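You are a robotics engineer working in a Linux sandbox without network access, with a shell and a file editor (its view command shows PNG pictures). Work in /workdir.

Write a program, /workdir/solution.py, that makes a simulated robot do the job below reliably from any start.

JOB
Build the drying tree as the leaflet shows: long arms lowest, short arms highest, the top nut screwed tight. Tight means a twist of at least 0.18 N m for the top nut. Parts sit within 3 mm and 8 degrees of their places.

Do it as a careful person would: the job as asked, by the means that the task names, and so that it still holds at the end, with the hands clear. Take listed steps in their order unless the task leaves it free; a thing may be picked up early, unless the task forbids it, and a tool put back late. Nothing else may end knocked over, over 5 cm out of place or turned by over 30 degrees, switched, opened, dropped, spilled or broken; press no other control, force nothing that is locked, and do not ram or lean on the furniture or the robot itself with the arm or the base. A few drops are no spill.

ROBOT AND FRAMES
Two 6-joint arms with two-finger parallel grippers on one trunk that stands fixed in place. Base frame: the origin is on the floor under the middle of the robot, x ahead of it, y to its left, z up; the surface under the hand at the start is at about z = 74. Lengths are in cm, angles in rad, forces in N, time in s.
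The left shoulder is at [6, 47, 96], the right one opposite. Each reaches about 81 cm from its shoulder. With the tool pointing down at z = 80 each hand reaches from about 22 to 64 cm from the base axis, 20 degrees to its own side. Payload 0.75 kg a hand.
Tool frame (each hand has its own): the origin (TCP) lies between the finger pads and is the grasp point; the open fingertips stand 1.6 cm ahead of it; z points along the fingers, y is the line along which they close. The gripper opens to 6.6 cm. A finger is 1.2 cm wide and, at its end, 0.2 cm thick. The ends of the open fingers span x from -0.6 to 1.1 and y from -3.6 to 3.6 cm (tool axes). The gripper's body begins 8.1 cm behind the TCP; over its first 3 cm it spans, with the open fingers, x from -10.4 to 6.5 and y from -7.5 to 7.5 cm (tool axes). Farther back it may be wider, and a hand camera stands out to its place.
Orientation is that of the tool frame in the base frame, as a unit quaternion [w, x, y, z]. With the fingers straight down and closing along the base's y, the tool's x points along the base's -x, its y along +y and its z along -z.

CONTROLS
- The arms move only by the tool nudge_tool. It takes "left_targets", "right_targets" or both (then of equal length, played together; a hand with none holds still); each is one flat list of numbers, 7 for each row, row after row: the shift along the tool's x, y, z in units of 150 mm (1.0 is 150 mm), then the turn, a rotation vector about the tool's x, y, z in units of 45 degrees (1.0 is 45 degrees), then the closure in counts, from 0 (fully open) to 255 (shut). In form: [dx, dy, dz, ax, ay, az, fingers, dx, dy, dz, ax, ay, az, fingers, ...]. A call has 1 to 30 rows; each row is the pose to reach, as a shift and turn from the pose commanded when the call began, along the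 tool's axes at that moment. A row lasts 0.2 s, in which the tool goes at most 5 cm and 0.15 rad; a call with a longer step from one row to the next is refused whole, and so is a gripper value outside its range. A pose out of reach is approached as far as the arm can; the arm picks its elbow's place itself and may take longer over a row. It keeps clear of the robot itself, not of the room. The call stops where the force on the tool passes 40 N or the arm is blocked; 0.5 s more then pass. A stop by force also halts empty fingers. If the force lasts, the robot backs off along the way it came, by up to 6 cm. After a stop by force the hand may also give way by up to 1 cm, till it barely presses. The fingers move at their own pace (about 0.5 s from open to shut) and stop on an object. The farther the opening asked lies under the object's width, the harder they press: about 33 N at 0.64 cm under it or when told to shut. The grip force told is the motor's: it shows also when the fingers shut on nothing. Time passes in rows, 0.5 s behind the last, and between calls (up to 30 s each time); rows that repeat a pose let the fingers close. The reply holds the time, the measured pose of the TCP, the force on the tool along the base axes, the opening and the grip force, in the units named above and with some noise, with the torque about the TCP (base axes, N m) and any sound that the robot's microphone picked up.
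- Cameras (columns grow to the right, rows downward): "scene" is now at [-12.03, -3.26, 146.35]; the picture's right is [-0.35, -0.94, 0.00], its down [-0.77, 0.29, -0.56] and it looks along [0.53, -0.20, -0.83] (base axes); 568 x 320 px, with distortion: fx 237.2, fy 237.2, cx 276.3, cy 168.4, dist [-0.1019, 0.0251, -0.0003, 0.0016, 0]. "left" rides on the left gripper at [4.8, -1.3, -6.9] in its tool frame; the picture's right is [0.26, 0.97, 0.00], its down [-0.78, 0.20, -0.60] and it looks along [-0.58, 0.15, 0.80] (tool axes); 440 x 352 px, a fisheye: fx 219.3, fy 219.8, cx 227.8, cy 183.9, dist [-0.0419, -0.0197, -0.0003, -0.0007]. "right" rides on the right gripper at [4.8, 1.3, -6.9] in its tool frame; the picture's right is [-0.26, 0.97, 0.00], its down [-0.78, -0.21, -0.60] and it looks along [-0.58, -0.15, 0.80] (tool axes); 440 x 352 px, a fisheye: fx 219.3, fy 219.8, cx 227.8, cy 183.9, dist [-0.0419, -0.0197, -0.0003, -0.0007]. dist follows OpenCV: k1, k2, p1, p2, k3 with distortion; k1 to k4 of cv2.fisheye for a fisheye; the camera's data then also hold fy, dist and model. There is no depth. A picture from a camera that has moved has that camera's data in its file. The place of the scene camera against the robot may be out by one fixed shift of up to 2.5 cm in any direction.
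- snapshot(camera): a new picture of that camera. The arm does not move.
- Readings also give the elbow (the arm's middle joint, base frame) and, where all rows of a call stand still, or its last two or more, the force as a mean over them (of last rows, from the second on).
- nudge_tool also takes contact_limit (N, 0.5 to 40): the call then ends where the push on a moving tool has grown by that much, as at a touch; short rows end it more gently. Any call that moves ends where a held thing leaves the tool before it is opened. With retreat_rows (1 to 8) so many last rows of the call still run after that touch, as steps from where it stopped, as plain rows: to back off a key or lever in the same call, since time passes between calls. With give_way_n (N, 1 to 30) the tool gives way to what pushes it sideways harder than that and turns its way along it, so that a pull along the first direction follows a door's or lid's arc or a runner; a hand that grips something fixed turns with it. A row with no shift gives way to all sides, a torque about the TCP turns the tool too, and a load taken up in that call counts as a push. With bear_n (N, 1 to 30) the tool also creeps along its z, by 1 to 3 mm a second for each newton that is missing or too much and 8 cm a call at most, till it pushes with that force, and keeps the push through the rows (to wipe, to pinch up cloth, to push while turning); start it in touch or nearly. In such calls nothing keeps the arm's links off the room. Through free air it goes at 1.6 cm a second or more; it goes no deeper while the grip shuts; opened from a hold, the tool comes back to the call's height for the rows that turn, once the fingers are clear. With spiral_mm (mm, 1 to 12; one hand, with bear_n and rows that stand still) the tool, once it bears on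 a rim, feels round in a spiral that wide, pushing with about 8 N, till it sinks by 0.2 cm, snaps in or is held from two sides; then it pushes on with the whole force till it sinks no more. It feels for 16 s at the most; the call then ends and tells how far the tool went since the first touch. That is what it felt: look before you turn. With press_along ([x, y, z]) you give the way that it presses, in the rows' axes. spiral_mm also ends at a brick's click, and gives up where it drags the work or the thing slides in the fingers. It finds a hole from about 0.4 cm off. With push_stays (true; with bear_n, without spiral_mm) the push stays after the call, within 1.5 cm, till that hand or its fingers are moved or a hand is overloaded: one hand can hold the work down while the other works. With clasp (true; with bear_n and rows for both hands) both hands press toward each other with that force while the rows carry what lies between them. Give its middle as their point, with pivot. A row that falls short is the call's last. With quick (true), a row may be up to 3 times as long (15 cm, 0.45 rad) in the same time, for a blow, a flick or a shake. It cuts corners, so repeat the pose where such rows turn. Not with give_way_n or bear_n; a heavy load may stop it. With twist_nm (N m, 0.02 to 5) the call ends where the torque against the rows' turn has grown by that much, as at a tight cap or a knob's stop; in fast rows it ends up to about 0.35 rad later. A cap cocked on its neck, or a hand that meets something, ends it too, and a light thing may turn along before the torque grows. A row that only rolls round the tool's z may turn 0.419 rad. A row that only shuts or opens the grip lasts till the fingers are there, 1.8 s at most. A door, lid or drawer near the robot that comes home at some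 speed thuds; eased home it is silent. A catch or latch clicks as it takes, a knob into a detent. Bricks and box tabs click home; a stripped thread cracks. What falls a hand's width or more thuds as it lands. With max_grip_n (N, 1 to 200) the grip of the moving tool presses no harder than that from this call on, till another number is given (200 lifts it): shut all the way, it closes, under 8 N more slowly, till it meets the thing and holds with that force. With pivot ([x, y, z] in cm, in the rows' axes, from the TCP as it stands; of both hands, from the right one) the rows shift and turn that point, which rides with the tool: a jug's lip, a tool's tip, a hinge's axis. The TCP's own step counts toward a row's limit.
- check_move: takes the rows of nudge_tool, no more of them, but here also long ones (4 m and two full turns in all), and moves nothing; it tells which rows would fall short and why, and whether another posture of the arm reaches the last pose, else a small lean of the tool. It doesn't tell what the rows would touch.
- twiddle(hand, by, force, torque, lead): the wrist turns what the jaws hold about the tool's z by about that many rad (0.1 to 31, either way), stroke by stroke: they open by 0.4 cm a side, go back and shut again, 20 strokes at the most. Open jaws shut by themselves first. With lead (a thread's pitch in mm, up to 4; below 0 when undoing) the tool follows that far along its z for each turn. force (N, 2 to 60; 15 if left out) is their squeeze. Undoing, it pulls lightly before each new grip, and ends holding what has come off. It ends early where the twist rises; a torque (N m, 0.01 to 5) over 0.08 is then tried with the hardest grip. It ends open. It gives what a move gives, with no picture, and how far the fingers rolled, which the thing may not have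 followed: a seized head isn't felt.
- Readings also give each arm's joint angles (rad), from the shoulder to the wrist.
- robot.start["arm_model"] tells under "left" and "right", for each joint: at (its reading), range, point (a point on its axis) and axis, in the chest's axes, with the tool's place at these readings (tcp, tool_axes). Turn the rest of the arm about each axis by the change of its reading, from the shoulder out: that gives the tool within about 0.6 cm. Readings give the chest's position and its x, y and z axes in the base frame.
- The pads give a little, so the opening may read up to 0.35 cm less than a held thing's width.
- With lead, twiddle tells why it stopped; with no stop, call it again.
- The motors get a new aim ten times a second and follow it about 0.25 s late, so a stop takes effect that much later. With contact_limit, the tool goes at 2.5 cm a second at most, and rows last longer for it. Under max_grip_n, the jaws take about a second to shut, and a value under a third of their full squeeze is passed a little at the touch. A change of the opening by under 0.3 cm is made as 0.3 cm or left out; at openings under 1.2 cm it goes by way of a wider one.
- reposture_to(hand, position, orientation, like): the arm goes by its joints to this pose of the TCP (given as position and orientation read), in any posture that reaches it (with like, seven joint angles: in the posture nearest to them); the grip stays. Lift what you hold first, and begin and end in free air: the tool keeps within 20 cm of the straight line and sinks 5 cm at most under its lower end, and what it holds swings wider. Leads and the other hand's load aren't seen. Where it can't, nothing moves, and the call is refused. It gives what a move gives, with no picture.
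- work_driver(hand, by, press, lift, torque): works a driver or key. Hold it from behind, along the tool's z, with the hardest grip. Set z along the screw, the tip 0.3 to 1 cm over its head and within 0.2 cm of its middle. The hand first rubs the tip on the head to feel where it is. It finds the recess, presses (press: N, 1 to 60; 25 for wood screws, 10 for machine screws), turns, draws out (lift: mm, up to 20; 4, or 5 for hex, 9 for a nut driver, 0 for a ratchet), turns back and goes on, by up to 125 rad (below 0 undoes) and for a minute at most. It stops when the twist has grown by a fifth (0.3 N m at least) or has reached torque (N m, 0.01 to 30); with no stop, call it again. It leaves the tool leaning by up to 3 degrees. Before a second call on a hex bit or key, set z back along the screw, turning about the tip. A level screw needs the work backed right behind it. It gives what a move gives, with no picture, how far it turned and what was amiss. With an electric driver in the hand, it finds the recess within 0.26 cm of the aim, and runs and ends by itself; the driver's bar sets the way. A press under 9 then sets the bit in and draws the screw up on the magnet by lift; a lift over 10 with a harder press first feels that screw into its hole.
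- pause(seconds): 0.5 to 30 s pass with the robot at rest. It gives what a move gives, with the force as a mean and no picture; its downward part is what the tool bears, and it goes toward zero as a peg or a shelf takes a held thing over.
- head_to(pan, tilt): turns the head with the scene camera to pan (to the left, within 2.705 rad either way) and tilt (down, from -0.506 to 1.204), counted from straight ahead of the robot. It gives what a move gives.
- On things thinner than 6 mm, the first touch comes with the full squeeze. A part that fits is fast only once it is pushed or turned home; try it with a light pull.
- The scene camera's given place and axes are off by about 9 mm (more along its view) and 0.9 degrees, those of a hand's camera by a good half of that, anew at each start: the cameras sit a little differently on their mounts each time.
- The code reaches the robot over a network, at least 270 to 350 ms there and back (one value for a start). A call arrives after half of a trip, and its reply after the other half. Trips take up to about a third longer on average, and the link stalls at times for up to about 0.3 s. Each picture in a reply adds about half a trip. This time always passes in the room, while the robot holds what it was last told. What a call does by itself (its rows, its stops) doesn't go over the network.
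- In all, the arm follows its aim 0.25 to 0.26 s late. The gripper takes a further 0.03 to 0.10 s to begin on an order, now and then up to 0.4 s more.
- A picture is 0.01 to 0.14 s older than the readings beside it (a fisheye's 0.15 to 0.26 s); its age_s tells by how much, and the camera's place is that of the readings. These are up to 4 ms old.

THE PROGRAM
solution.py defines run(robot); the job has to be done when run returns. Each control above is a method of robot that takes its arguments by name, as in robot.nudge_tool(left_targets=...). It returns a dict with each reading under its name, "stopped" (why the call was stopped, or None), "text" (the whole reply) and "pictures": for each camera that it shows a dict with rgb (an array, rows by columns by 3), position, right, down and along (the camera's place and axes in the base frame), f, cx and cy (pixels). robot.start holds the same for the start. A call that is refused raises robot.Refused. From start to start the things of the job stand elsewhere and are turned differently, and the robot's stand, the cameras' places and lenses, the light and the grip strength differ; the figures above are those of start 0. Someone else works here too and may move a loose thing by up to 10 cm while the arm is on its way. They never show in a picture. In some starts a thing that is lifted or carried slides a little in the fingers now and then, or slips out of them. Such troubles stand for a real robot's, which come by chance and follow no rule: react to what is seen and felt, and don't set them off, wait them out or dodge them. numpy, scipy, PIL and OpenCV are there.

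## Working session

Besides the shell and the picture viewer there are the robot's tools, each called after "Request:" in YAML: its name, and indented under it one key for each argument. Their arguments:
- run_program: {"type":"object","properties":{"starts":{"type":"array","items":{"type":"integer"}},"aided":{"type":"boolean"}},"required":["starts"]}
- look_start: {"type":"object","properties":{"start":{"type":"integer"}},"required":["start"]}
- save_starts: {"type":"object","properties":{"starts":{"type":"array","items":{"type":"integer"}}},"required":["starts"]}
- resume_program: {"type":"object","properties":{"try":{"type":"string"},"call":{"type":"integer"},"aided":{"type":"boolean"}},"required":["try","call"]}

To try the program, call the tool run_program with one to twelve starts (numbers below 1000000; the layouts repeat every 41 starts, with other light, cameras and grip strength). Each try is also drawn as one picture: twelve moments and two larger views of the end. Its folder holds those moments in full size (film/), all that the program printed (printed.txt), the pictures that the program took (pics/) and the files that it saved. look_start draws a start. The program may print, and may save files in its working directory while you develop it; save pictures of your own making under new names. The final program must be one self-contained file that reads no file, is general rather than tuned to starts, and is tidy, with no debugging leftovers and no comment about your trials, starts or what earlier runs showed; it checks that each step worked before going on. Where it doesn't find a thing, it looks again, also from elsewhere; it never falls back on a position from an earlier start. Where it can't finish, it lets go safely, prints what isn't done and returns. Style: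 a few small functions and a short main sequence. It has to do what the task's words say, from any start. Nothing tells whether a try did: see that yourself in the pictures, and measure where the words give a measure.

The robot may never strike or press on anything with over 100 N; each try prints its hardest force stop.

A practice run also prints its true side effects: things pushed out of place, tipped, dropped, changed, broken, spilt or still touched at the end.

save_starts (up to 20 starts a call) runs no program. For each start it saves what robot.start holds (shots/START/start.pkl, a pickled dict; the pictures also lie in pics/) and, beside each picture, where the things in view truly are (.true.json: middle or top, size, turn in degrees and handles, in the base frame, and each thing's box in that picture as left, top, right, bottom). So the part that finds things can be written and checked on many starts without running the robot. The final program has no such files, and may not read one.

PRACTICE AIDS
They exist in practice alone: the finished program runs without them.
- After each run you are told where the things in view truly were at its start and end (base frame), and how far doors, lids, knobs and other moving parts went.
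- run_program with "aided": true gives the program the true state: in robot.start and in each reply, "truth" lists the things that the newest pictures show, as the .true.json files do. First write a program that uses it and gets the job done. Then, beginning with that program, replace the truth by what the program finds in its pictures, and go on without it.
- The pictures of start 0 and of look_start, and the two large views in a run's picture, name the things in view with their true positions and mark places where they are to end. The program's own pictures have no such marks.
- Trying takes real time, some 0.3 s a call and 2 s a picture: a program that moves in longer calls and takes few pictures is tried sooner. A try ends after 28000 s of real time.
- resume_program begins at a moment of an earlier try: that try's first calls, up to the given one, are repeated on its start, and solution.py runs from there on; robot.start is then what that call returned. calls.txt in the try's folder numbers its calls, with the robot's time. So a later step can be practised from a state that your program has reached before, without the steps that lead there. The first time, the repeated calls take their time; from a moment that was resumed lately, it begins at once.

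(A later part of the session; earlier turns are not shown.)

Request:
run_program:
  starts: [1015,1016,1017,1018,1019,1020,1021,1022,1023,1024]
  aided: false

```text
start 1015: the program ran to its end; ended at 2914 s after 1397 calls; force stops 0; side effects: none; picture: runs/054_start1015/film.png
truly, at the start (base frame, cm): drying tree foot middle [40.3, -11.1, 76.9], turned 56.0 degrees; drip dish middle [54.2, 34.0, 74.8], turned -15.0 degrees; post middle [63.5, -22.5, 80.1], turned -105.0 degrees; hub middle [56.6, -13.3, 75.0], turned 103.0 degrees; long arm middle [33.1, 17.5, 76.5], turned -9.0 degrees; long arm middle [33.3, -27.4, 76.5], turned 1.0 degrees; long arm middle [33.7, 21.0, 76.5], turned -9.0 degrees; long arm middle [33.4, -31.0, 76.5], turned 1.0 degrees; post middle [56.0, -21.9, 80.1], turned -70.0 degrees; hub middle [49.3, -28.9, 75.0], turned -106.0 degrees; medium arm middle [32.7, 24.8, 76.5], turned -9.0 degrees; medium arm middle [32.0, -34.6, 76.5], turned 1.0 degrees; medium arm middle [33.3, 28.4, 76.5], turned -9.0 degrees; medium arm middle [32.1, -38.2, 76.5], turned 1.0 degrees; threaded top post middle [56.6, -42.4, 79.5], turned -64.0 degrees; hub middle [47.2, -42.4, 75.0], turned 71.0 degrees
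truly, at the end (base frame, cm): drying tree foot middle [30.5, -7.6, 76.9], turned 37.0 degrees; drip dish middle [30.5, -7.6, 76.0], turned -40.0 degrees; post middle [30.5, -7.6, 92.6], turned -95.0 degrees; hub middle [30.5, -7.6, 104.5], turned 175.0 degrees; long arm middle [31.8, 3.1, 86.3], turned 83.0 degrees; long arm middle [19.8, -6.4, 86.3], turned 173.0 degrees; long arm middle [29.2, -18.3, 86.3], turned -97.0 degrees; hub middle [30.5, -7.6, 95.0], turned -51.0 degrees; medium arm middle [24.6, -0.4, 95.8], turned 129.0 degrees; medium arm middle [36.3, -14.9, 95.8], turned -51.0 degrees; medium arm middle [37.8, -1.8, 95.8], turned 39.0 degrees; medium arm middle [23.2, -13.4, 95.8], turned -141.0 degrees; threaded top post middle [30.5, -7.6, 101.5], turned 42.0 degrees; hub middle [30.5, -7.6, 85.5], turned 173.0 degrees; short arm middle [31.1, 0.2, 105.4], turned 85.0 degrees; short arm middle [29.8, -15.4, 105.4], turned -95.0 degrees

start 1016: the program ran to its end; ended at 3285 s after 1555 calls; force stops 0; side effects: none; picture: runs/054_start1016/film.png
truly, at the start (base frame, cm): drying tree foot middle [47.9, 2.9, 76.9], turned 91.0 degrees; drip dish middle [50.4, 32.6, 74.8], turned -74.0 degrees; post middle [53.9, -10.1, 80.1], turned -119.0 degrees; hub middle [56.3, -33.5, 75.0], turned 0.0 degrees; long arm middle [29.5, 27.0, 76.5], turned -1.0 degrees; long arm middle [37.1, -41.2, 74.6], turned -21.0 degrees; long arm middle [29.6, 30.6, 76.5], turned -1.0 degrees; long arm middle [29.7, 10.8, 74.6], turned 120.0 degrees; post middle [63.3, -10.3, 80.1], turned -58.0 degrees; hub middle [26.6, 5.9, 75.0], turned -130.0 degrees; medium arm middle [28.1, 34.2, 76.5], turned -1.0 degrees; medium arm middle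 [28.4, -18.7, 76.5], turned 6.0 degrees; medium arm middle [47.0, 44.4, 74.6], turned 0.0 degrees; medium arm middle [28.8, -22.3, 76.5], turned 6.0 degrees; threaded top post middle [47.8, -13.8, 79.5], turned -59.0 degrees; hub middle [48.4, -24.7, 75.0], turned -49.0 degrees
truly, at the end (base frame, cm): drying tree foot middle [31.2, 7.9, 76.9], turned 98.0 degrees; drip dish middle [31.2, 7.9, 76.0], turned 21.0 degrees; hub middle [31.2, 7.9, 95.0], turned 99.0 degrees; long arm middle [22.6, 14.4, 86.3], turned 143.0 degrees; long arm middle [39.9, 1.4, 86.3], turned -37.0 degrees; long arm middle [37.7, 16.5, 86.3], turned 53.0 degrees; long arm middle [24.7, -0.7, 86.3], turned -127.0 degrees; post middle [31.2, 7.9, 92.6], turned -126.0 degrees; hub middle [31.2, 7.9, 104.5], turned 54.0 degrees; medium arm middle [40.4, 9.3, 95.8], turned 9.0 degrees; medium arm middle [22.0, 6.5, 95.8], turned -171.0 degrees; medium arm middle [29.8, 17.1, 95.8], turned 99.0 degrees; medium arm middle [32.6, -1.3, 95.8], turned -81.0 degrees; threaded top post middle [31.2, 7.9, 101.5], turned -79.0 degrees; hub middle [31.2, 7.9, 85.5], turned 53.0 degrees; short arm middle [35.8, 14.2, 105.4], turned 54.0 degrees

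start 1017: the program ran to its end; ended at 3115 s after 1479 calls; force stops 0; side effects: none; picture: runs/054_start1017/film.png
truly, at the start (base frame, cm): drying tree foot middle [43.9, 2.4, 76.9], turned -6.0 degrees; drip dish middle [55.8, 21.7, 74.8], turned -83.0 degrees; post middle [54.4, -14.5, 80.1], turned -96.0 degrees; hub middle [53.0, -21.0, 75.0], turned -86.0 degrees; long arm middle [33.9, 18.0, 76.5], turned -24.0 degrees; long arm middle [36.3, -25.3, 76.5], turned -2.0 degrees; long arm middle [35.4, 21.3, 76.5], turned -24.0 degrees; long arm middle [37.3, -14.1, 74.6], turned -27.0 degrees; post middle [55.4, -34.6, 80.1], turned -74.0 degrees; hub middle [59.1, -46.6, 75.0], turned 98.0 degrees; medium arm middle [35.5, 25.2, 76.5], turned -24.0 degrees; medium arm middle [34.6, -32.5, 76.5], turned -2.0 degrees; medium arm middle [36.9, 28.5, 76.5], turned -24.0 degrees; medium arm middle [48.1, -53.3, 74.6], turned -116.0 degrees; threaded top post middle [47.8, -35.3, 79.5], turned -62.0 degrees; hub middle [68.8, -41.4, 75.0], turned -13.0 degrees
truly, at the end (base frame, cm): drying tree foot middle [31.0, -8.2, 76.9], turned -11.0 degrees; drip dish middle [31.0, -8.2, 76.0], turned 149.0 degrees; post middle [31.0, -8.2, 92.6], turned -142.0 degrees; hub middle [31.0, -8.2, 95.0], turned 173.0 degrees; long arm middle [39.8, -2.0, 86.3], turned 35.0 degrees; long arm middle [24.8, 0.6, 86.3], turned 125.0 degrees; long arm middle [22.2, -14.5, 86.3], turned -145.0 degrees; long arm middle [37.3, -17.1, 86.3], turned -55.0 degrees; post middle [31.0, -8.2, 83.1], turned 171.0 degrees; hub middle [31.0, -8.2, 85.5], turned 35.0 degrees; medium arm middle [32.1, 1.0, 95.8], turned 83.0 degrees; medium arm middle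 [40.3, -9.3, 95.8], turned -7.0 degrees; medium arm middle [21.8, -7.1, 95.8], turned 173.0 degrees; medium arm middle [29.9, -17.5, 95.8], turned -97.0 degrees; threaded top post middle [31.0, -8.2, 101.5], turned -95.0 degrees; hub middle [31.0, -8.2, 104.5], turned 128.0 degrees

start 1018: the program ran to its end; ended at 3260 s after 1518 calls; force stops 0; side effects: none; picture: runs/054_start1018/film.png
truly, at the start (base frame, cm): drying tree foot middle [48.4, 0.5, 76.9], turned 136.0 degrees; drip dish middle [48.7, 44.4, 74.8], turned 158.0 degrees; post middle [48.1, -20.4, 80.1], turned -110.0 degrees; hub middle [25.8, -5.9, 75.0], turned 135.0 degrees; long arm middle [31.5, 27.0, 76.5], turned 0.0 degrees; long arm middle [28.9, -14.6, 76.5], turned 3.0 degrees; long arm middle [30.4, 17.1, 74.6], turned 2.0 degrees; long arm middle [29.1, -18.2, 76.5], turned 3.0 degrees; post middle [57.9, -20.7, 80.1], turned -78.0 degrees; hub middle [50.3, -42.5, 75.0], turned -57.0 degrees; medium arm middle [30.0, 34.2, 76.5], turned 0.0 degrees; medium arm middle [43.8, -30.5, 74.6], turned 142.0 degrees; medium arm middle [30.0, 37.8, 76.5], turned 0.0 degrees; medium arm middle [27.9, -25.5, 76.5], turned 3.0 degrees; threaded top post middle [55.9, -27.9, 79.5], turned -118.0 degrees; hub middle [63.2, -34.1, 75.0], turned 95.0 degrees
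truly, at the end (base frame, cm): drying tree foot middle [31.3, 7.9, 76.9], turned 146.0 degrees; drip dish middle [31.4, 7.9, 76.0], turned -141.0 degrees; post middle [31.3, 7.9, 83.1], turned 54.0 degrees; hub middle [31.3, 7.9, 85.5], turned 10.0 degrees; long arm middle [20.6, 6.0, 86.3], turned -170.0 degrees; long arm middle [33.1, -2.7, 86.3], turned -80.0 degrees; long arm middle [29.5, 18.6, 86.2], turned 100.0 degrees; long arm middle [41.9, 9.7, 86.3], turned 10.0 degrees; post middle [31.3, 7.9, 92.6], turned 11.0 degrees; hub middle [31.3, 7.9, 95.0], turned 55.0 degrees; medium arm middle [38.9, 2.6, 95.8], turned -35.0 degrees; medium arm middle [36.6, 15.5, 95.8], turned 55.0 degrees; medium arm middle [23.6, 13.2, 95.8], turned 145.0 degrees; medium arm middle [25.9, 0.3, 95.8], turned -125.0 degrees; threaded top post middle [31.3, 7.9, 101.4], turned 59.0 degrees; hub middle [31.3, 7.9, 104.5], turned -169.0 degrees

start 1019: the program ran to its end; ended at 3208 s after 1459 calls; force stops 0; side effects: none; picture: runs/054_start1019/film.png
truly, at the start (base frame, cm): drying tree foot middle [44.3, -9.4, 76.9], turned 179.0 degrees; drip dish middle [55.3, 12.9, 74.8], turned 177.0 degrees; post middle [57.3, -24.0, 80.1], turned -76.0 degrees; hub middle [60.8, -7.5, 75.0], turned -174.0 degrees; long arm middle [35.2, 16.7, 76.5], turned 3.0 degrees; long arm middle [49.3, -41.9, 74.6], turned 80.0 degrees; long arm middle [35.0, 20.3, 76.5], turned 3.0 degrees; long arm middle [36.0, -28.2, 76.5], turned -5.0 degrees; post middle [63.3, -23.9, 80.1], turned -85.0 degrees; hub middle [61.6, -45.6, 75.0], turned 129.0 degrees; medium arm middle [33.3, 23.8, 76.5], turned 3.0 degrees; medium arm middle [45.6, -23.0, 74.6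], turned 169.0 degrees; medium arm middle [37.4, 6.6, 74.6], turned 17.0 degrees; medium arm middle [33.8, -35.2, 76.5], turned -5.0 degrees; threaded top post middle [59.5, -35.7, 79.5], turned -111.0 degrees; hub middle [44.5, -53.6, 75.0], turned 8.0 degrees
truly, at the end (base frame, cm): drying tree foot middle [30.3, -7.8, 76.9], turned 177.0 degrees; drip dish middle [30.3, -7.7, 76.0], turned 82.0 degrees; post middle [30.3, -7.8, 83.1], turned 176.0 degrees; hub middle [30.3, -7.8, 104.5], turned -137.0 degrees; long arm middle [23.2, 0.3, 86.3], turned 131.0 degrees; long arm middle [22.2, -14.9, 86.3], turned -139.0 degrees; long arm middle [38.5, -0.7, 86.3], turned 41.0 degrees; long arm middle [37.4, -15.9, 86.3], turned -49.0 degrees; post middle [30.3, -7.8, 92.6], turned -137.0 degrees; hub middle [30.3, -7.8, 95.0], turned 87.0 degrees; medium arm middle [30.8, 1.5, 95.8], turned 87.0 degrees; medium arm middle [29.8, -17.1, 95.8], turned -93.0 degrees; medium arm middle [21.0, -7.3, 95.8], turned 177.0 degrees; medium arm middle [39.6, -8.2, 95.8], turned -3.0 degrees; threaded top post middle [30.3, -7.8, 101.5], turned -90.0 degrees; hub middle [30.3, -7.8, 85.5], turned -49.0 degrees

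start 1020: the program ran to its end; ended at 3280 s after 1605 calls; force stops 0; side effects: none; picture: runs/054_start1020/film.png
truly, at the start (base frame, cm): drying tree foot middle [41.8, -16.0, 76.9], turned -4.0 degrees; drip dish middle [52.9, 19.5, 74.8], turned 79.0 degrees; post middle [58.4, -18.1, 80.1], turned -74.0 degrees; hub middle [58.1, -7.3, 75.0], turned -11.0 degrees; long arm middle [31.1, 2.1, 74.6], turned 2.0 degrees; long arm middle [41.3, -30.2, 76.5], turned -3.0 degrees; long arm middle [33.7, 18.8, 76.5], turned -7.0 degrees; long arm middle [39.0, -59.0, 74.6], turned 6.0 degrees; post middle [60.8, -31.7, 80.1], turned -78.0 degrees; hub middle [52.0, -39.2, 75.0], turned -90.0 degrees; medium arm middle [32.7, 22.6, 76.5], turned -7.0 degrees; medium arm middle [39.5, -37.4, 76.5], turned -3.0 degrees; medium arm middle [33.2, 26.2, 76.5], turned -7.0 degrees; medium arm middle [39.3, -41.0, 76.5], turned -3.0 degrees; threaded top post middle [58.4, -45.6, 79.5], turned -115.0 degrees; hub middle [48.9, -49.9, 75.0], turned -85.0 degrees
truly, at the end (base frame, cm): drying tree foot middle [31.2, -8.0, 76.9], turned -8.0 degrees; drip dish middle [31.2, -8.0, 76.0], turned -76.0 degrees; post middle [31.2, -8.0, 92.6], turned 130.0 degrees; hub middle [31.2, -8.0, 104.5], turned 40.0 degrees; long arm middle [24.6, 0.6, 86.3], turned 127.0 degrees; long arm middle [39.7, -1.4, 86.3], turned 37.0 degrees; long arm middle [37.7, -16.5, 86.3], turned -53.0 degrees; long arm middle [22.6, -14.5, 86.3], turned -143.0 degrees; post middle [31.2, -8.0, 83.1], turned -97.0 degrees; hub middle [31.2, -8.0, 95.0], turned 175.0 degrees; medium arm middle [21.9, -7.1, 95.8], turned 175.0 degrees; medium arm middle [30.3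, -17.3, 95.8], turned -95.0 degrees; medium arm middle [40.4, -8.8, 95.8], turned -5.0 degrees; medium arm middle [32.0, 1.3, 95.8], turned 85.0 degrees; threaded top post middle [31.2, -8.0, 101.5], turned -93.0 degrees; hub middle [31.2, -8.0, 85.5], turned -53.0 degrees

start 1021: the program ran to its end; ended at 2982 s after 1407 calls; force stops 0; side effects: none; picture: runs/054_start1021/film.png
truly, at the start (base frame, cm): drying tree foot middle [43.2, -6.5, 76.9], turned 6.0 degrees; drip dish middle [51.3, 22.0, 74.8], turned 169.0 degrees; post middle [47.5, -19.8, 80.1], turned -60.0 degrees; hub middle [41.3, -45.6, 75.0], turned 112.0 degrees; long arm middle [31.9, 20.3, 76.5], turned 12.0 degrees; long arm middle [40.9, -28.9, 75.1], turned 85.0 degrees; long arm middle [41.9, 8.5, 74.6], turned 4.0 degrees; long arm middle [29.7, -23.1, 74.6], turned 161.0 degrees; post middle [46.9, -37.0, 80.1], turned -79.0 degrees; hub middle [70.0, -42.4, 75.0], turned -26.0 degrees; medium arm middle [44.8, 45.1, 74.6], turned -129.0 degrees; medium arm middle [29.4, -34.3, 76.5], turned 3.0 degrees; medium arm middle [28.2, 30.6, 76.5], turned 12.0 degrees; medium arm middle [29.6, -37.9, 76.5], turned 3.0 degrees; threaded top post middle [59.3, -29.3, 79.5], turned -59.0 degrees; hub middle [58.0, -40.2, 75.0], turned -158.0 degrees
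truly, at the end (base frame, cm): drying tree foot middle [30.7, -7.9, 76.9], turned -3.0 degrees; drip dish middle [30.7, -7.9, 76.0], turned 18.0 degrees; post middle [30.7, -7.9, 83.1], turned -92.0 degrees; hub middle [30.7, -7.9, 85.5], turned -138.0 degrees; long arm middle [22.6, -15.1, 86.3], turned -138.0 degrees; long arm middle [37.9, -15.9, 86.3], turned -48.0 degrees; long arm middle [23.5, 0.1, 86.2], turned 132.0 degrees; long arm middle [38.7, -0.6, 86.3], turned 42.0 degrees; post middle [30.7, -7.9, 92.6], turned 45.0 degrees; hub middle [30.7, -7.9, 104.5], turned -46.0 degrees; medium arm middle [30.5, -17.2, 95.8], turned -91.0 degrees; medium arm middle [30.9, 1.4, 95.8], turned 89.0 degrees; medium arm middle [21.4, -7.7, 95.8], turned 179.0 degrees; medium arm middle [40.0, -8.1, 95.8], turned -1.0 degrees; threaded top post middle [30.7, -7.9, 101.5], turned 2.0 degrees; hub middle [30.7, -7.9, 95.0], turned 179.0 degrees

start 1022: the program ran to its end; ended at 3153 s after 1531 calls; force stops 0; side effects: none; picture: runs/054_start1022/film.png
truly, at the start (base frame, cm): drying tree foot middle [51.1, 4.5, 76.9], turned 31.0 degrees; drip dish middle [55.9, 25.0, 74.8], turned -84.0 degrees; post middle [56.9, -20.9, 80.1], turned -81.0 degrees; hub middle [59.8, -11.2, 75.0], turned -4.0 degrees; long arm middle [35.8, 19.8, 76.5], turned 9.0 degrees; long arm middle [33.8, -21.0, 76.5], turned -1.0 degrees; long arm middle [35.3, 23.3, 76.5], turned 9.0 degrees; long arm middle [42.8, -49.0, 74.6], turned 6.0 degrees; post middle [63.5, -20.5, 80.1], turned -95.0 degrees; hub middle [51.2, -33.6, 75.0], turned -52.0 degrees; medium arm middle [33.2, 26.7, 76.5], turned 9.0 degrees; medium arm middle [32.2, -28.2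, 76.5], turned -1.0 degrees; medium arm middle [35.9, 48.5, 74.6], turned -175.0 degrees; medium arm middle [32.1, -31.8, 76.5], turned -1.0 degrees; threaded top post middle [50.9, -19.8, 79.5], turned -119.0 degrees; hub middle [73.9, -27.7, 75.0], turned -78.0 degrees
truly, at the end (base frame, cm): drying tree foot middle [31.3, -7.9, 76.9], turned 28.0 degrees; drip dish middle [31.2, -7.8, 76.0], turned -174.0 degrees; post middle [31.3, -7.9, 83.1], turned -153.0 degrees; hub middle [31.3, -7.9, 104.5], turned -106.0 degrees; long arm middle [34.5, 2.5, 86.3], turned 72.0 degrees; long arm middle [21.0, -4.6, 86.3], turned 162.0 degrees; long arm middle [41.6, -11.1, 86.3], turned -18.0 degrees; long arm middle [28.0, -18.1, 86.3], turned -108.0 degrees; post middle [31.3, -7.9, 92.6], turned -15.0 degrees; hub middle [31.3, -7.8, 85.5], turned -18.0 degrees; medium arm middle [35.7, -16.1, 95.8], turned -62.0 degrees; medium arm middle [39.5, -3.4, 95.8], turned 28.0 degrees; medium arm middle [26.8, 0.3, 95.8], turned 118.0 degrees; medium arm middle [23.1, -12.2, 95.8], turned -152.0 degrees; threaded top post middle [31.3, -7.9, 101.5], turned 32.0 degrees; hub middle [31.3, -7.9, 95.0], turned 28.0 degrees

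start 1023: the program ran to its end; ended at 3362 s after 1601 calls; force stops 0; side effects: none; picture: runs/054_start1023/film.png
truly, at the start (base frame, cm): drying tree foot middle [47.8, -6.7, 76.9], turned -91.0 degrees; drip dish middle [64.0, 26.7, 74.8], turned 1.0 degrees; post middle [68.3, -18.9, 80.1], turned -92.0 degrees; hub middle [61.7, -11.7, 75.0], turned -160.0 degrees; long arm middle [41.5, 22.0, 76.5], turned 0.0 degrees; long arm middle [39.9, -25.3, 76.5], turned 3.0 degrees; long arm middle [47.0, 9.8, 74.6], turned 3.0 degrees; long arm middle [40.1, -28.9, 76.5], turned 3.0 degrees; post middle [54.3, -26.6, 80.1], turned -70.0 degrees; hub middle [63.5, 5.7, 75.0], turned 5.0 degrees; medium arm middle [40.0, 29.2, 76.5], turned 0.0 degrees; medium arm middle [34.2, -11.5, 74.6], turned 80.0 degrees; medium arm middle [40.0, 32.8, 76.5], turned 0.0 degrees; medium arm middle [47.3, -56.4, 74.6], turned 9.0 degrees; threaded top post middle [70.6, -27.8, 79.5], turned -76.0 degrees; hub middle [56.1, -39.3, 75.0], turned 75.0 degrees
truly, at the end (base frame, cm): drying tree foot middle [31.4, -7.9, 76.9], turned -91.0 degrees; drip dish middle [31.5, -7.8, 76.0], turned -59.0 degrees; post middle [31.4, -7.9, 92.6], turned -134.0 degrees; hub middle [31.4, -7.9, 95.0], turned 0.0 degrees; long arm middle [23.7, -15.4, 86.3], turned -136.0 degrees; long arm middle [39.0, -15.6, 86.3], turned -46.0 degrees; long arm middle [39.2, -0.3, 86.3], turned 44.0 degrees; long arm middle [23.9, -0.1, 86.3], turned 134.0 degrees; post middle [31.4, -7.9, 83.1], turned 179.0 degrees; hub middle [31.4, -7.8, 104.5], turned -44.0 degrees; medium arm middle [31.5, 1.5, 95.8], turned 90.0 degrees; medium arm middle [40.7, -7.9, 95.8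], turned 0.0 degrees; medium arm middle [22.1, -7.8, 95.8], turned 180.0 degrees; medium arm middle [31.4, -17.2, 95.8], turned -90.0 degrees; threaded top post middle [31.4, -7.9, 101.5], turned 93.0 degrees; hub middle [31.4, -7.8, 85.5], turned -46.0 degrees

start 1024: the program ran to its end; ended at 2749 s after 1305 calls; force stops 0; side effects: none; picture: runs/054_start1024/film.png
truly, at the start (base frame, cm): drying tree foot middle [42.0, -8.5, 76.9], turned 88.0 degrees; drip dish middle [59.8, 20.3, 74.8], turned 175.0 degrees; post middle [60.9, -14.1, 80.1], turned -124.0 degrees; hub middle [63.0, -4.2, 75.0], turned 110.0 degrees; long arm middle [31.4, 12.3, 75.1], turned -101.0 degrees; long arm middle [37.6, -26.1, 76.5], turned -8.0 degrees; long arm middle [43.8, 17.8, 74.6], turned -92.0 degrees; long arm middle [37.1, -29.7, 76.5], turned -8.0 degrees; post middle [53.0, -31.1, 80.1], turned -89.0 degrees; hub middle [58.5, -39.1, 75.0], turned -13.0 degrees; medium arm middle [57.3, 38.7, 74.6], turned -157.0 degrees; medium arm middle [35.1, -33.0, 76.5], turned -8.0 degrees; medium arm middle [35.0, 27.8, 76.5], turned 0.0 degrees; medium arm middle [34.6, -36.6, 76.5], turned -8.0 degrees; threaded top post middle [50.9, -26.6, 79.5], turned -67.0 degrees; hub middle [48.0, -41.1, 75.0], turned -174.0 degrees
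truly, at the end (base frame, cm): drying tree foot middle [30.7, -7.6, 76.9], turned 84.0 degrees; drip dish middle [30.7, -7.6, 76.0], turned 73.0 degrees; post middle [30.7, -7.6, 92.6], turned -137.0 degrees; hub middle [30.7, -7.6, 95.0], turned 178.0 degrees; long arm middle [23.7, 0.6, 86.3], turned 131.0 degrees; long arm middle [37.7, -15.8, 86.3], turned -49.0 degrees; long arm middle [22.5, -14.6, 86.3], turned -139.0 degrees; long arm middle [38.9, -0.6, 86.3], turned 41.0 degrees; hub middle [30.7, -7.6, 85.5], turned 131.0 degrees; medium arm middle [21.4, -7.2, 95.8], turned 178.0 degrees; medium arm middle [30.3, -16.9, 95.8], turned -92.0 degrees; medium arm middle [31.1, 1.7, 95.8], turned 88.0 degrees; medium arm middle [40.0, -8.0, 95.8], turned -2.0 degrees; threaded top post middle [30.7, -7.6, 101.5], turned 180.0 degrees; hub middle [30.7, -7.6, 104.5], turned -45.0 degrees; short arm middle [36.2, -2.1, 105.4], turned 45.0 degrees
```

```bash
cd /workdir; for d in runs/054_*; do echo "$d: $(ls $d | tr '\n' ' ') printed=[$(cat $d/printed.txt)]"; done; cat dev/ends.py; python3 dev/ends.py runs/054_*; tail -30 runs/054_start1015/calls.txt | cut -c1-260
```

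```text
runs/054_start1015: calls.txt film film.png pics printed.txt solution.py  printed=[]
runs/054_start1016: calls.txt film film.png pics printed.txt solution.py  printed=[]
runs/054_start1017: calls.txt film film.png pics printed.txt solution.py  printed=[]
runs/054_start1018: calls.txt film film.png pics printed.txt solution.py  printed=[]
runs/054_start1019: calls.txt film film.png pics printed.txt solution.py  printed=[]
runs/054_start1020: calls.txt film film.png pics printed.txt solution.py  printed=[]
runs/054_start1021: calls.txt film film.png pics printed.txt solution.py  printed=[]
runs/054_start1022: calls.txt film film.png pics printed.txt solution.py  printed=[]
runs/054_start1023: calls.txt film film.png pics printed.txt solution.py  printed=[]
runs/054_start1024: calls.txt film film.png pics printed.txt solution.py  printed=[]
"""ends.py RUNS -> tmp/a.png: the tree at the end (film) and the last hand picture of the nut"""
import cv2,sys,glob,numpy as np
ims=[]
for r in sys.argv[1:]:
    a=cv2.imread(sorted(glob.glob(f'{r}/film/*.png'))[-1]); H,W=a.shape[:2]
    a=cv2.resize(a[int(.08*H):int(.9*H),int(.27*W):int(.75*W)],(440,430),interpolation=cv2.INTER_CUBIC)
    cv2.putText(a,r.split('/')[-1],(4,20),0,.6,(0,0,255),2); ims.append(a)
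ims+=[0*ims[0]]*(-len(ims)%4)
cv2.imwrite('/workdir/tmp/a.png',np.vstack([np.hstack(ims[k:k+4]) for k in range(0,len(ims),4)]))
1368 2869.1 s nudge_tool
1369 2870.3 s nudge_tool
1370 2871.5 s nudge_tool
1371 2872.8 s nudge_tool
1372 2874.0 s nudge_tool
1373 2875.2 s nudge_tool
1374 2876.5 s nudge_tool
1375 2877.8 s nudge_tool
1376 2879.1 s nudge_tool
1377 2880.3 s nudge_tool
1378 2881.5 s nudge_tool
1379 2882.8 s nudge_tool
1380 2884.0 s nudge_tool
1381 2885.2 s nudge_tool
1382 2886.5 s nudge_tool
1383 2887.7 s nudge_tool
1384 2888.9 s nudge_tool
1385 2890.2 s nudge_tool
1386 2891.4 s nudge_tool
1387 2892.6 s nudge_tool
1388 2893.8 s nudge_tool
1389 2895.1 s nudge_tool
1390 2896.4 s nudge_tool
1391 2898.1 s nudge_tool
1392 2900.1 s nudge_tool
1393 2901.5 s nudge_tool
1394 2903.5 s nudge_tool
1395 2905.4 s nudge_tool
1396 2909.5 s nudge_tool
1397 2913.5 s nudge_tool
```

```bash
cd /workdir && cat src/p9_main.py
```

```text
# ------------------------------------------------------------------ the job

def place_foot(scene):
    foot = next((part for part in scene.parts if part.kind == "foot"), None)
    if foot is None:
        raise Trouble("no foot has been found")
    site = choose_site(scene, foot)
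    way = way_to(foot, site)
    scene.planned = completed([Part("foot", site)]) + way
    clear_away(scene, lambda: on_the_way(scene, way))
    for _ in range(10):
        miss = off_site(foot, site)
        drag(scene, foot, nudged(foot.T, foot.T[:3, 3], miss / np.ceil(length(miss) / 8)))
        miss = off_site(foot, site)
        if length(miss[:2]) < 0.9 and abs(miss[5]) < 0.19:
            return scene.tree.append(foot)
    raise Trouble("the foot does not come to its site")


def add_part(scene, kind):
    """Makes room for the next part, fetches it and fits it."""
    scene.planned = completed(scene.tree)
    stage = scene.planned[:ORDER.index(kind) + 4 if "arm" in kind else len(scene.tree) + 1]
    clear_away(scene, lambda: shut_in(scene, [part for part in scene.loose if part.kind != kind], stage))
    for _ in range(2):
        hand = fetch(scene, kind)
        part, (base, places) = hand.held, next_places(scene, kind)
        place = fitting(scene, hand, kind, (base, places), hand.grip, hand.hold, SLACK)[1]
        if put_on(scene, hand, base, place):
            part.T = base.T @ place
            return scene.tree.append(part)
    raise Lost(part, f"does not go onto the {base.kind}")


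def find_on_tree(scene, kind):
    """Looks whether a missing part of the next kind sits in its place after all."""
    base, places = seating(scene.tree, kind)
    hand, spots = scene.nearest_hand(base), np.array([carry(base.T @ place, 0.5 * UP) for place in places])
    for view in look_over(scene, hand, spots, 1, facing(scene, hand, spots, (14, 20), (0.4, 1.2))):
        views = stem_views(scene, hand, spots[0] - 0.5 * UP, view)
        measure_stem(scene, hand, base, places[0], views)
        for place in places[:4]:
            part = Part(kind, base.T @ place)
            height, share = height_left(scene, part, base, place, views)
            if share > 0.5:
                scene.parts.append(part)
                return scene.tree.extend([part] if height < 0.3 else [])


def recover(scene, trouble):
    """Empties the hands and looks how things stand; a part that fell, was lost twice or is stuck is sought anew."""
    if isinstance(trouble, Lost):
        scene.tries[trouble.part, Lost] += 1 + isinstance(trouble, Dropped)
    while scene.holder:
        set_down(scene, scene.holder)
    for part in scene.loose:
        if scene.tries[part, Lost] > 1 or Bulk(scene.tree).distance(part.T[None, :3, 3]) < 1.5:
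            scene.parts.remove(part)
    views = look_again(scene, trouble.part.middle if isinstance(trouble, Lost) else None)
    if 0 < len(scene.tree) < len(ORDER) and ORDER[len(scene.tree)] in missing(scene.parts):
        find_on_tree(scene, ORDER[len(scene.tree)])
    find_parts(views, scene.parts, scene.free, stances=(upright, toppled), shakes=6)
    if len(scene.tree) == 1:  # the bare foot may have left its site
        scene.tree.clear()


def build(scene):
    """The leaflet's next step, tried again after each trouble."""
    trouble = None
    for _ in range(10):
        try:
            if trouble:
                recover(scene, trouble)
            if not scene.tree:
                place_foot(scene)
            return add_part(scene, ORDER[len(scene.tree)]) if len(scene.tree) < len(ORDER) else screw_down(scene)
        except Trouble as new:
            trouble = new
    raise trouble


def withdraw(scene):
    """Puts down what the hands hold and takes them clear."""
    for hand in scene.hands:
        with suppress(Trouble):
            if hand.held:
                set_down(scene, hand)
        with suppress(Trouble):
            hand.held = None
            hand.jaws(OPEN)
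            park(scene, hand)


def run(robot):
    scene = Scene(robot)
    try:
        survey(scene)
        while not scene.tight:
            build(scene)
    except Trouble as trouble:
        print(f"Not finished: {trouble}. Still to do: {', '.join([*ORDER[len(scene.tree):], 'tightening the nut'])}.")
    withdraw(scene)
```

View /workdir/tmp/a.png

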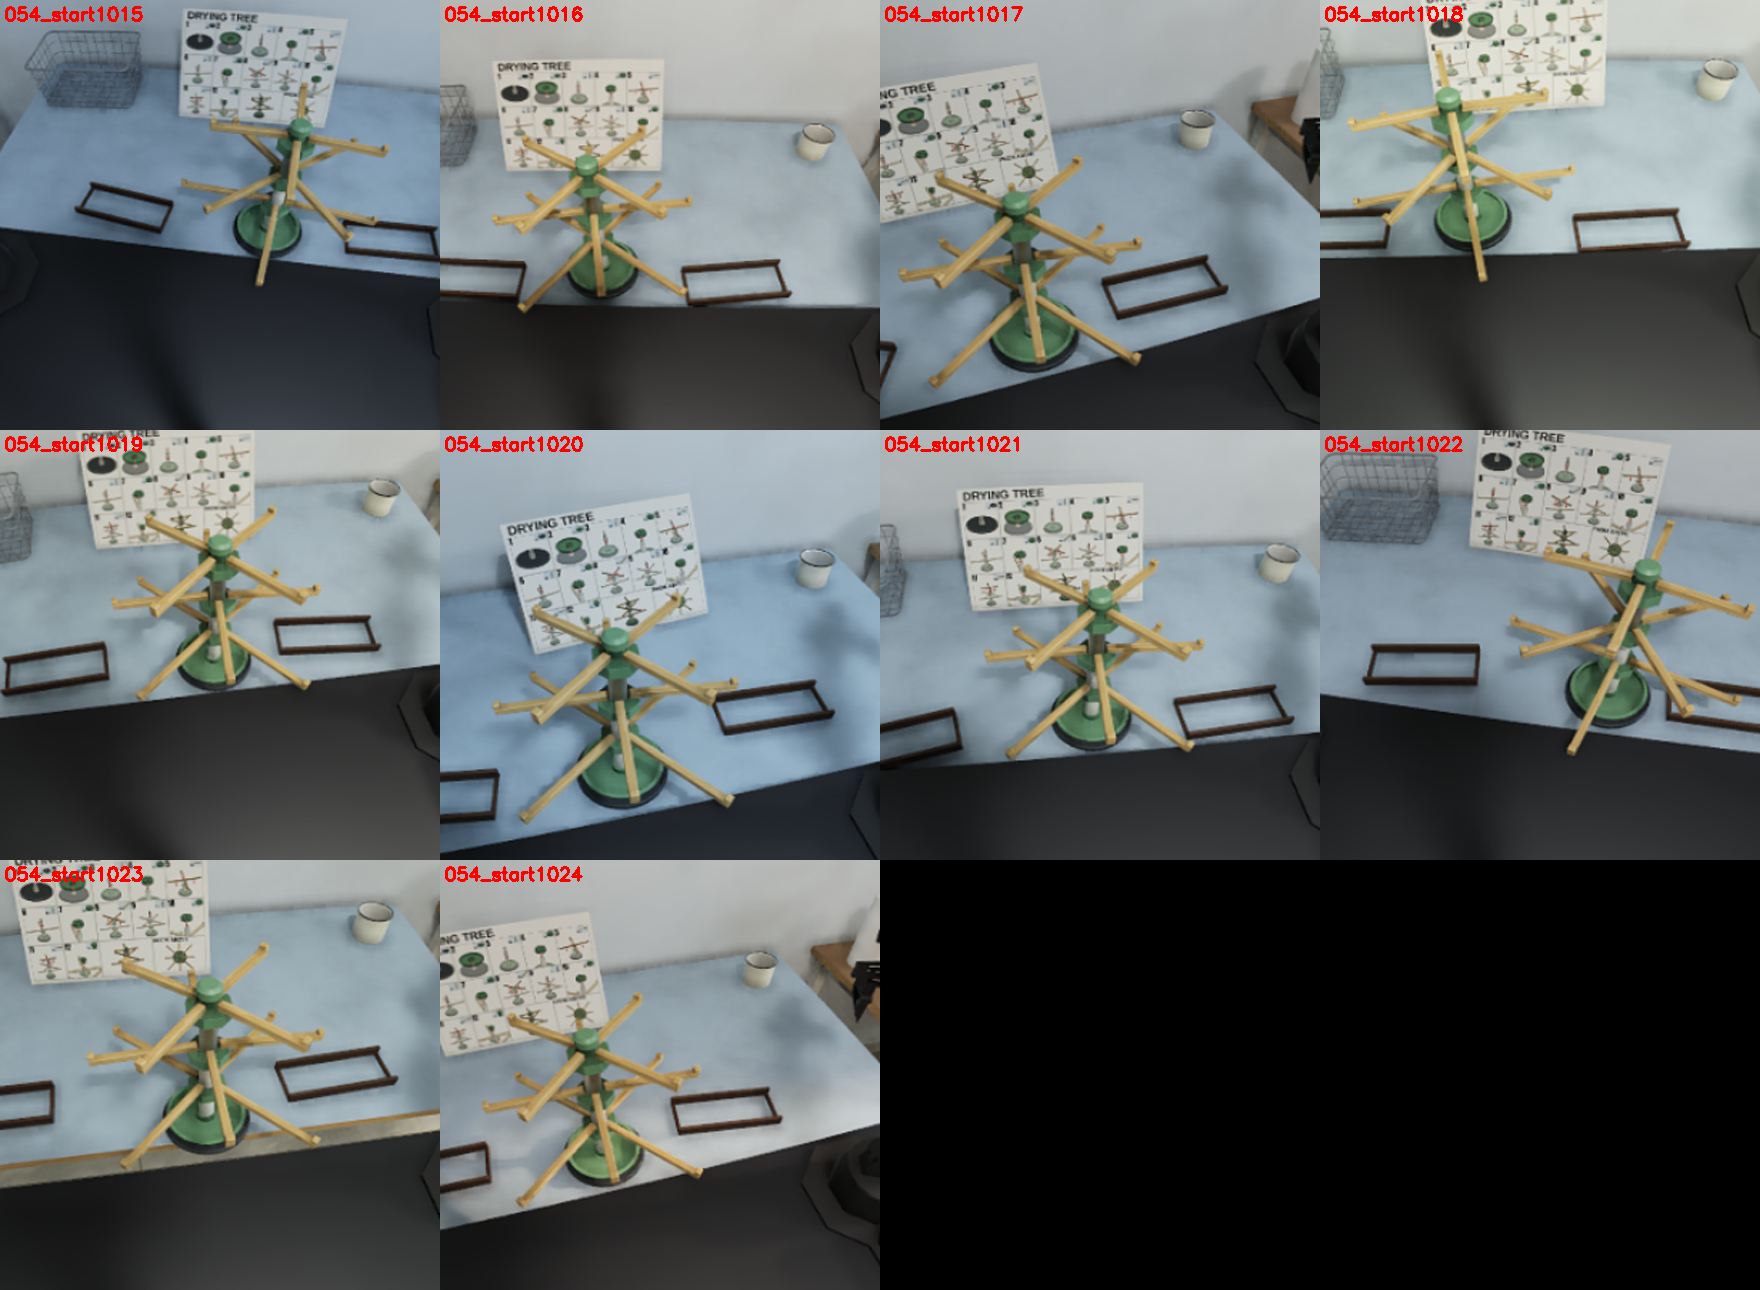

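```bash
cd /workdir && ls runs/054_start1015/pics | head; ls runs/054_start1015/pics | wc -l; ls runs/054_start1015/pics | tail; ls runs/054_start1015/film; cat $(ls runs/054_start1015/pics/*.json | tail -1); for d in runs/054_*; do echo $d $(awk '{print $4}' $d/calls.txt | sort | uniq -c | tr '\n' ' '); done; grep -n "def screw_down" -B2 -A70 solution.py
```

```text
000_left.json
000_left.png
000_right.json
000_right.png
000_scene.json
000_scene.png
009_left.json
009_left.png
011_left.json
011_left.png
606
983_left.json
983_left.png
990_left.json
990_left.png
992_left.json
992_left.png
994_left.json
994_left.png
997_left.json
997_left.png
00_0s.png
01_53s.png
02_138s.png
03_258s.png
04_400s.png
05_763s.png
06_942s.png
07_1290s.png
08_1591s.png
09_1960s.png
10_2678s.png
11_2914s.png
{"position": [44.99, 12.79, 85.18], "right": [0.0764, 0.9964, -0.0351], "down": [0.6986, -0.0284, 0.715], "along": [0.7114, -0.0792, -0.6983], "f": 219.3, "cx": 227.8, "cy": 183.9, "fy": 219.8, "dist": [-0.0419, -0.0197, -0.0003, -0.0007], "model": "fisheye", "age_s": 0.178}runs/054_start1015 1097 nudge_tool 300 snapshot
runs/054_start1016 1248 nudge_tool 307 snapshot
runs/054_start1017 1171 nudge_tool 308 snapshot
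runs/054_start1018 1201 nudge_tool 317 snapshot
runs/054_start1019 1149 nudge_tool 310 snapshot
runs/054_start1020 1275 nudge_tool 330 snapshot
runs/054_start1021 1111 nudge_tool 296 snapshot
runs/054_start1022 1210 nudge_tool 321 snapshot
runs/054_start1023 1262 nudge_tool 339 snapshot
runs/054_start1024 1030 nudge_tool 275 snapshot
1883-
1884-
1885:def screw_down(scene):
1886-    """Runs the nut down its thread, stroke by stroke, and tightens it when it has met the hub."""
1887-    nut, hub, free = scene.tree[-1], scene.tree[-6], True
1888-    hand = scene.nearest_hand(nut)
1889-    for count in range(24):
1890-        if reach_round(scene, hand, nut, 0.8 if count else 2):
1891-            down = not free and (count > 11 or (inverse(hub.T) @ nut.T)[2, 3] < 2.3)
1892-            scene.tight = down and tighten(hand)
1893-            free = not scene.tight and stroke(hand)
1894-        let_go(hand, OPEN, OVER_NUT)
1895-        if scene.tight:
1896-            return
1897-    raise Trouble("the nut does not come tight")
1898-
1899-
1900-# ------------------------------------------------------------------ planning the tree and the room for it
1901-
1902-HANDOVER, HOPELESS = 2.0, 9.0  # the strain of passing a part on, and of having to put it down again
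1903-SLACK = 0.35  # how much of the planned margins a part's true seat in the jaws may use up
1904-
1905-
1906-def seating(tree, kind):
1907-    """The part of a tree that the next one of a kind goes onto, and the places on it that are still free."""
1908-    base = [part for part in tree if part.kind in (["hub"] if "arm" in kind else ["foot", "post", "top post"])][-1]
1909-    return base, [place for place in places_on(base, kind)
1910-                  if all(length(gap(part.T, base.T @ place)[:3]) > 1 for part in tree if part.kind == kind)]
1911-
1912-
1913-def completed(tree):
1914-    """The tree as it will be."""
1915-    tree = list(tree)
1916-    for kind in ORDER[len(tree):]:
1917-        base, places = seating(tree, kind)
1918-        tree.append(Part(kind, base.T @ places[0]))
1919-    return tree
1920-
1921-
1922-def handy(hand, part, foot):
1923-    """Whether a hand is near enough to the foot to fit a part; an arm it can always pass on."""
1924-    reach = {"nut": 49, "dish": 69}.get(part.kind, 62)
1925-    return "arm" in part.kind or length((foot.T[:3, 3] - hand.shoulder)[:2]) < reach
1926-
1927-
1928-def lifting_room(scene, part):
1929-    """For some ways to lift a part straight up if no other lay about: the hand, and the balls that it sweeps."""
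1930-    if part.lifted_from is not part.T:
1931-        part.rooms, part.lifted_from = [], part.T
1932-        ways = pickings(scene.imagined(without=scene.loose), part)
1933-        for hand in scene.hands:
1934-            own = [grip for _, its_hand, grip in ways if its_hand is hand]
1935-            for grip in own[:6] + own[6::len(own) // 18 + 1]:
1936-                T = part.T @ grip.tool
1937-                tools = [backed(T, 4.5), *(raised(T, height) for height in (0, 4, 8, 12))]
1938-                balls = [hand.balls(joints_for(hand.side, tool), min(grip.width + SPARE, OPEN)) for tool in tools]
1939-                part.rooms.append((hand, np.vstack([np.r_[some[:-14:2], some[-14:-3]] for some in balls])))
1940-    return part.rooms
1941-
1942-
1943-def shut_in(scene, parts, tree):
1944-    """Those of some parts that a tree would keep from being lifted straight up by a hand that can use them."""
1945-    bulk = Bulk(tree)
1946-
1947-    def free(part):
1948-        rising = np.vstack([part.skin[::2] + height * UP for height in np.arange(0, 16, 1.5)])
1949-        return bulk.distance(rising).min() > 0.7 and any(
1950-            handy(hand, part, tree[0]) and (bulk.distance(room[:, :3]) - room[:, 3]).min() > 1.1
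1951-            for hand, room in part.rooms)
1952-
1953-    return [part for part in parts if lifting_room(scene, part) and not free(part)]
1954-
1955-
```

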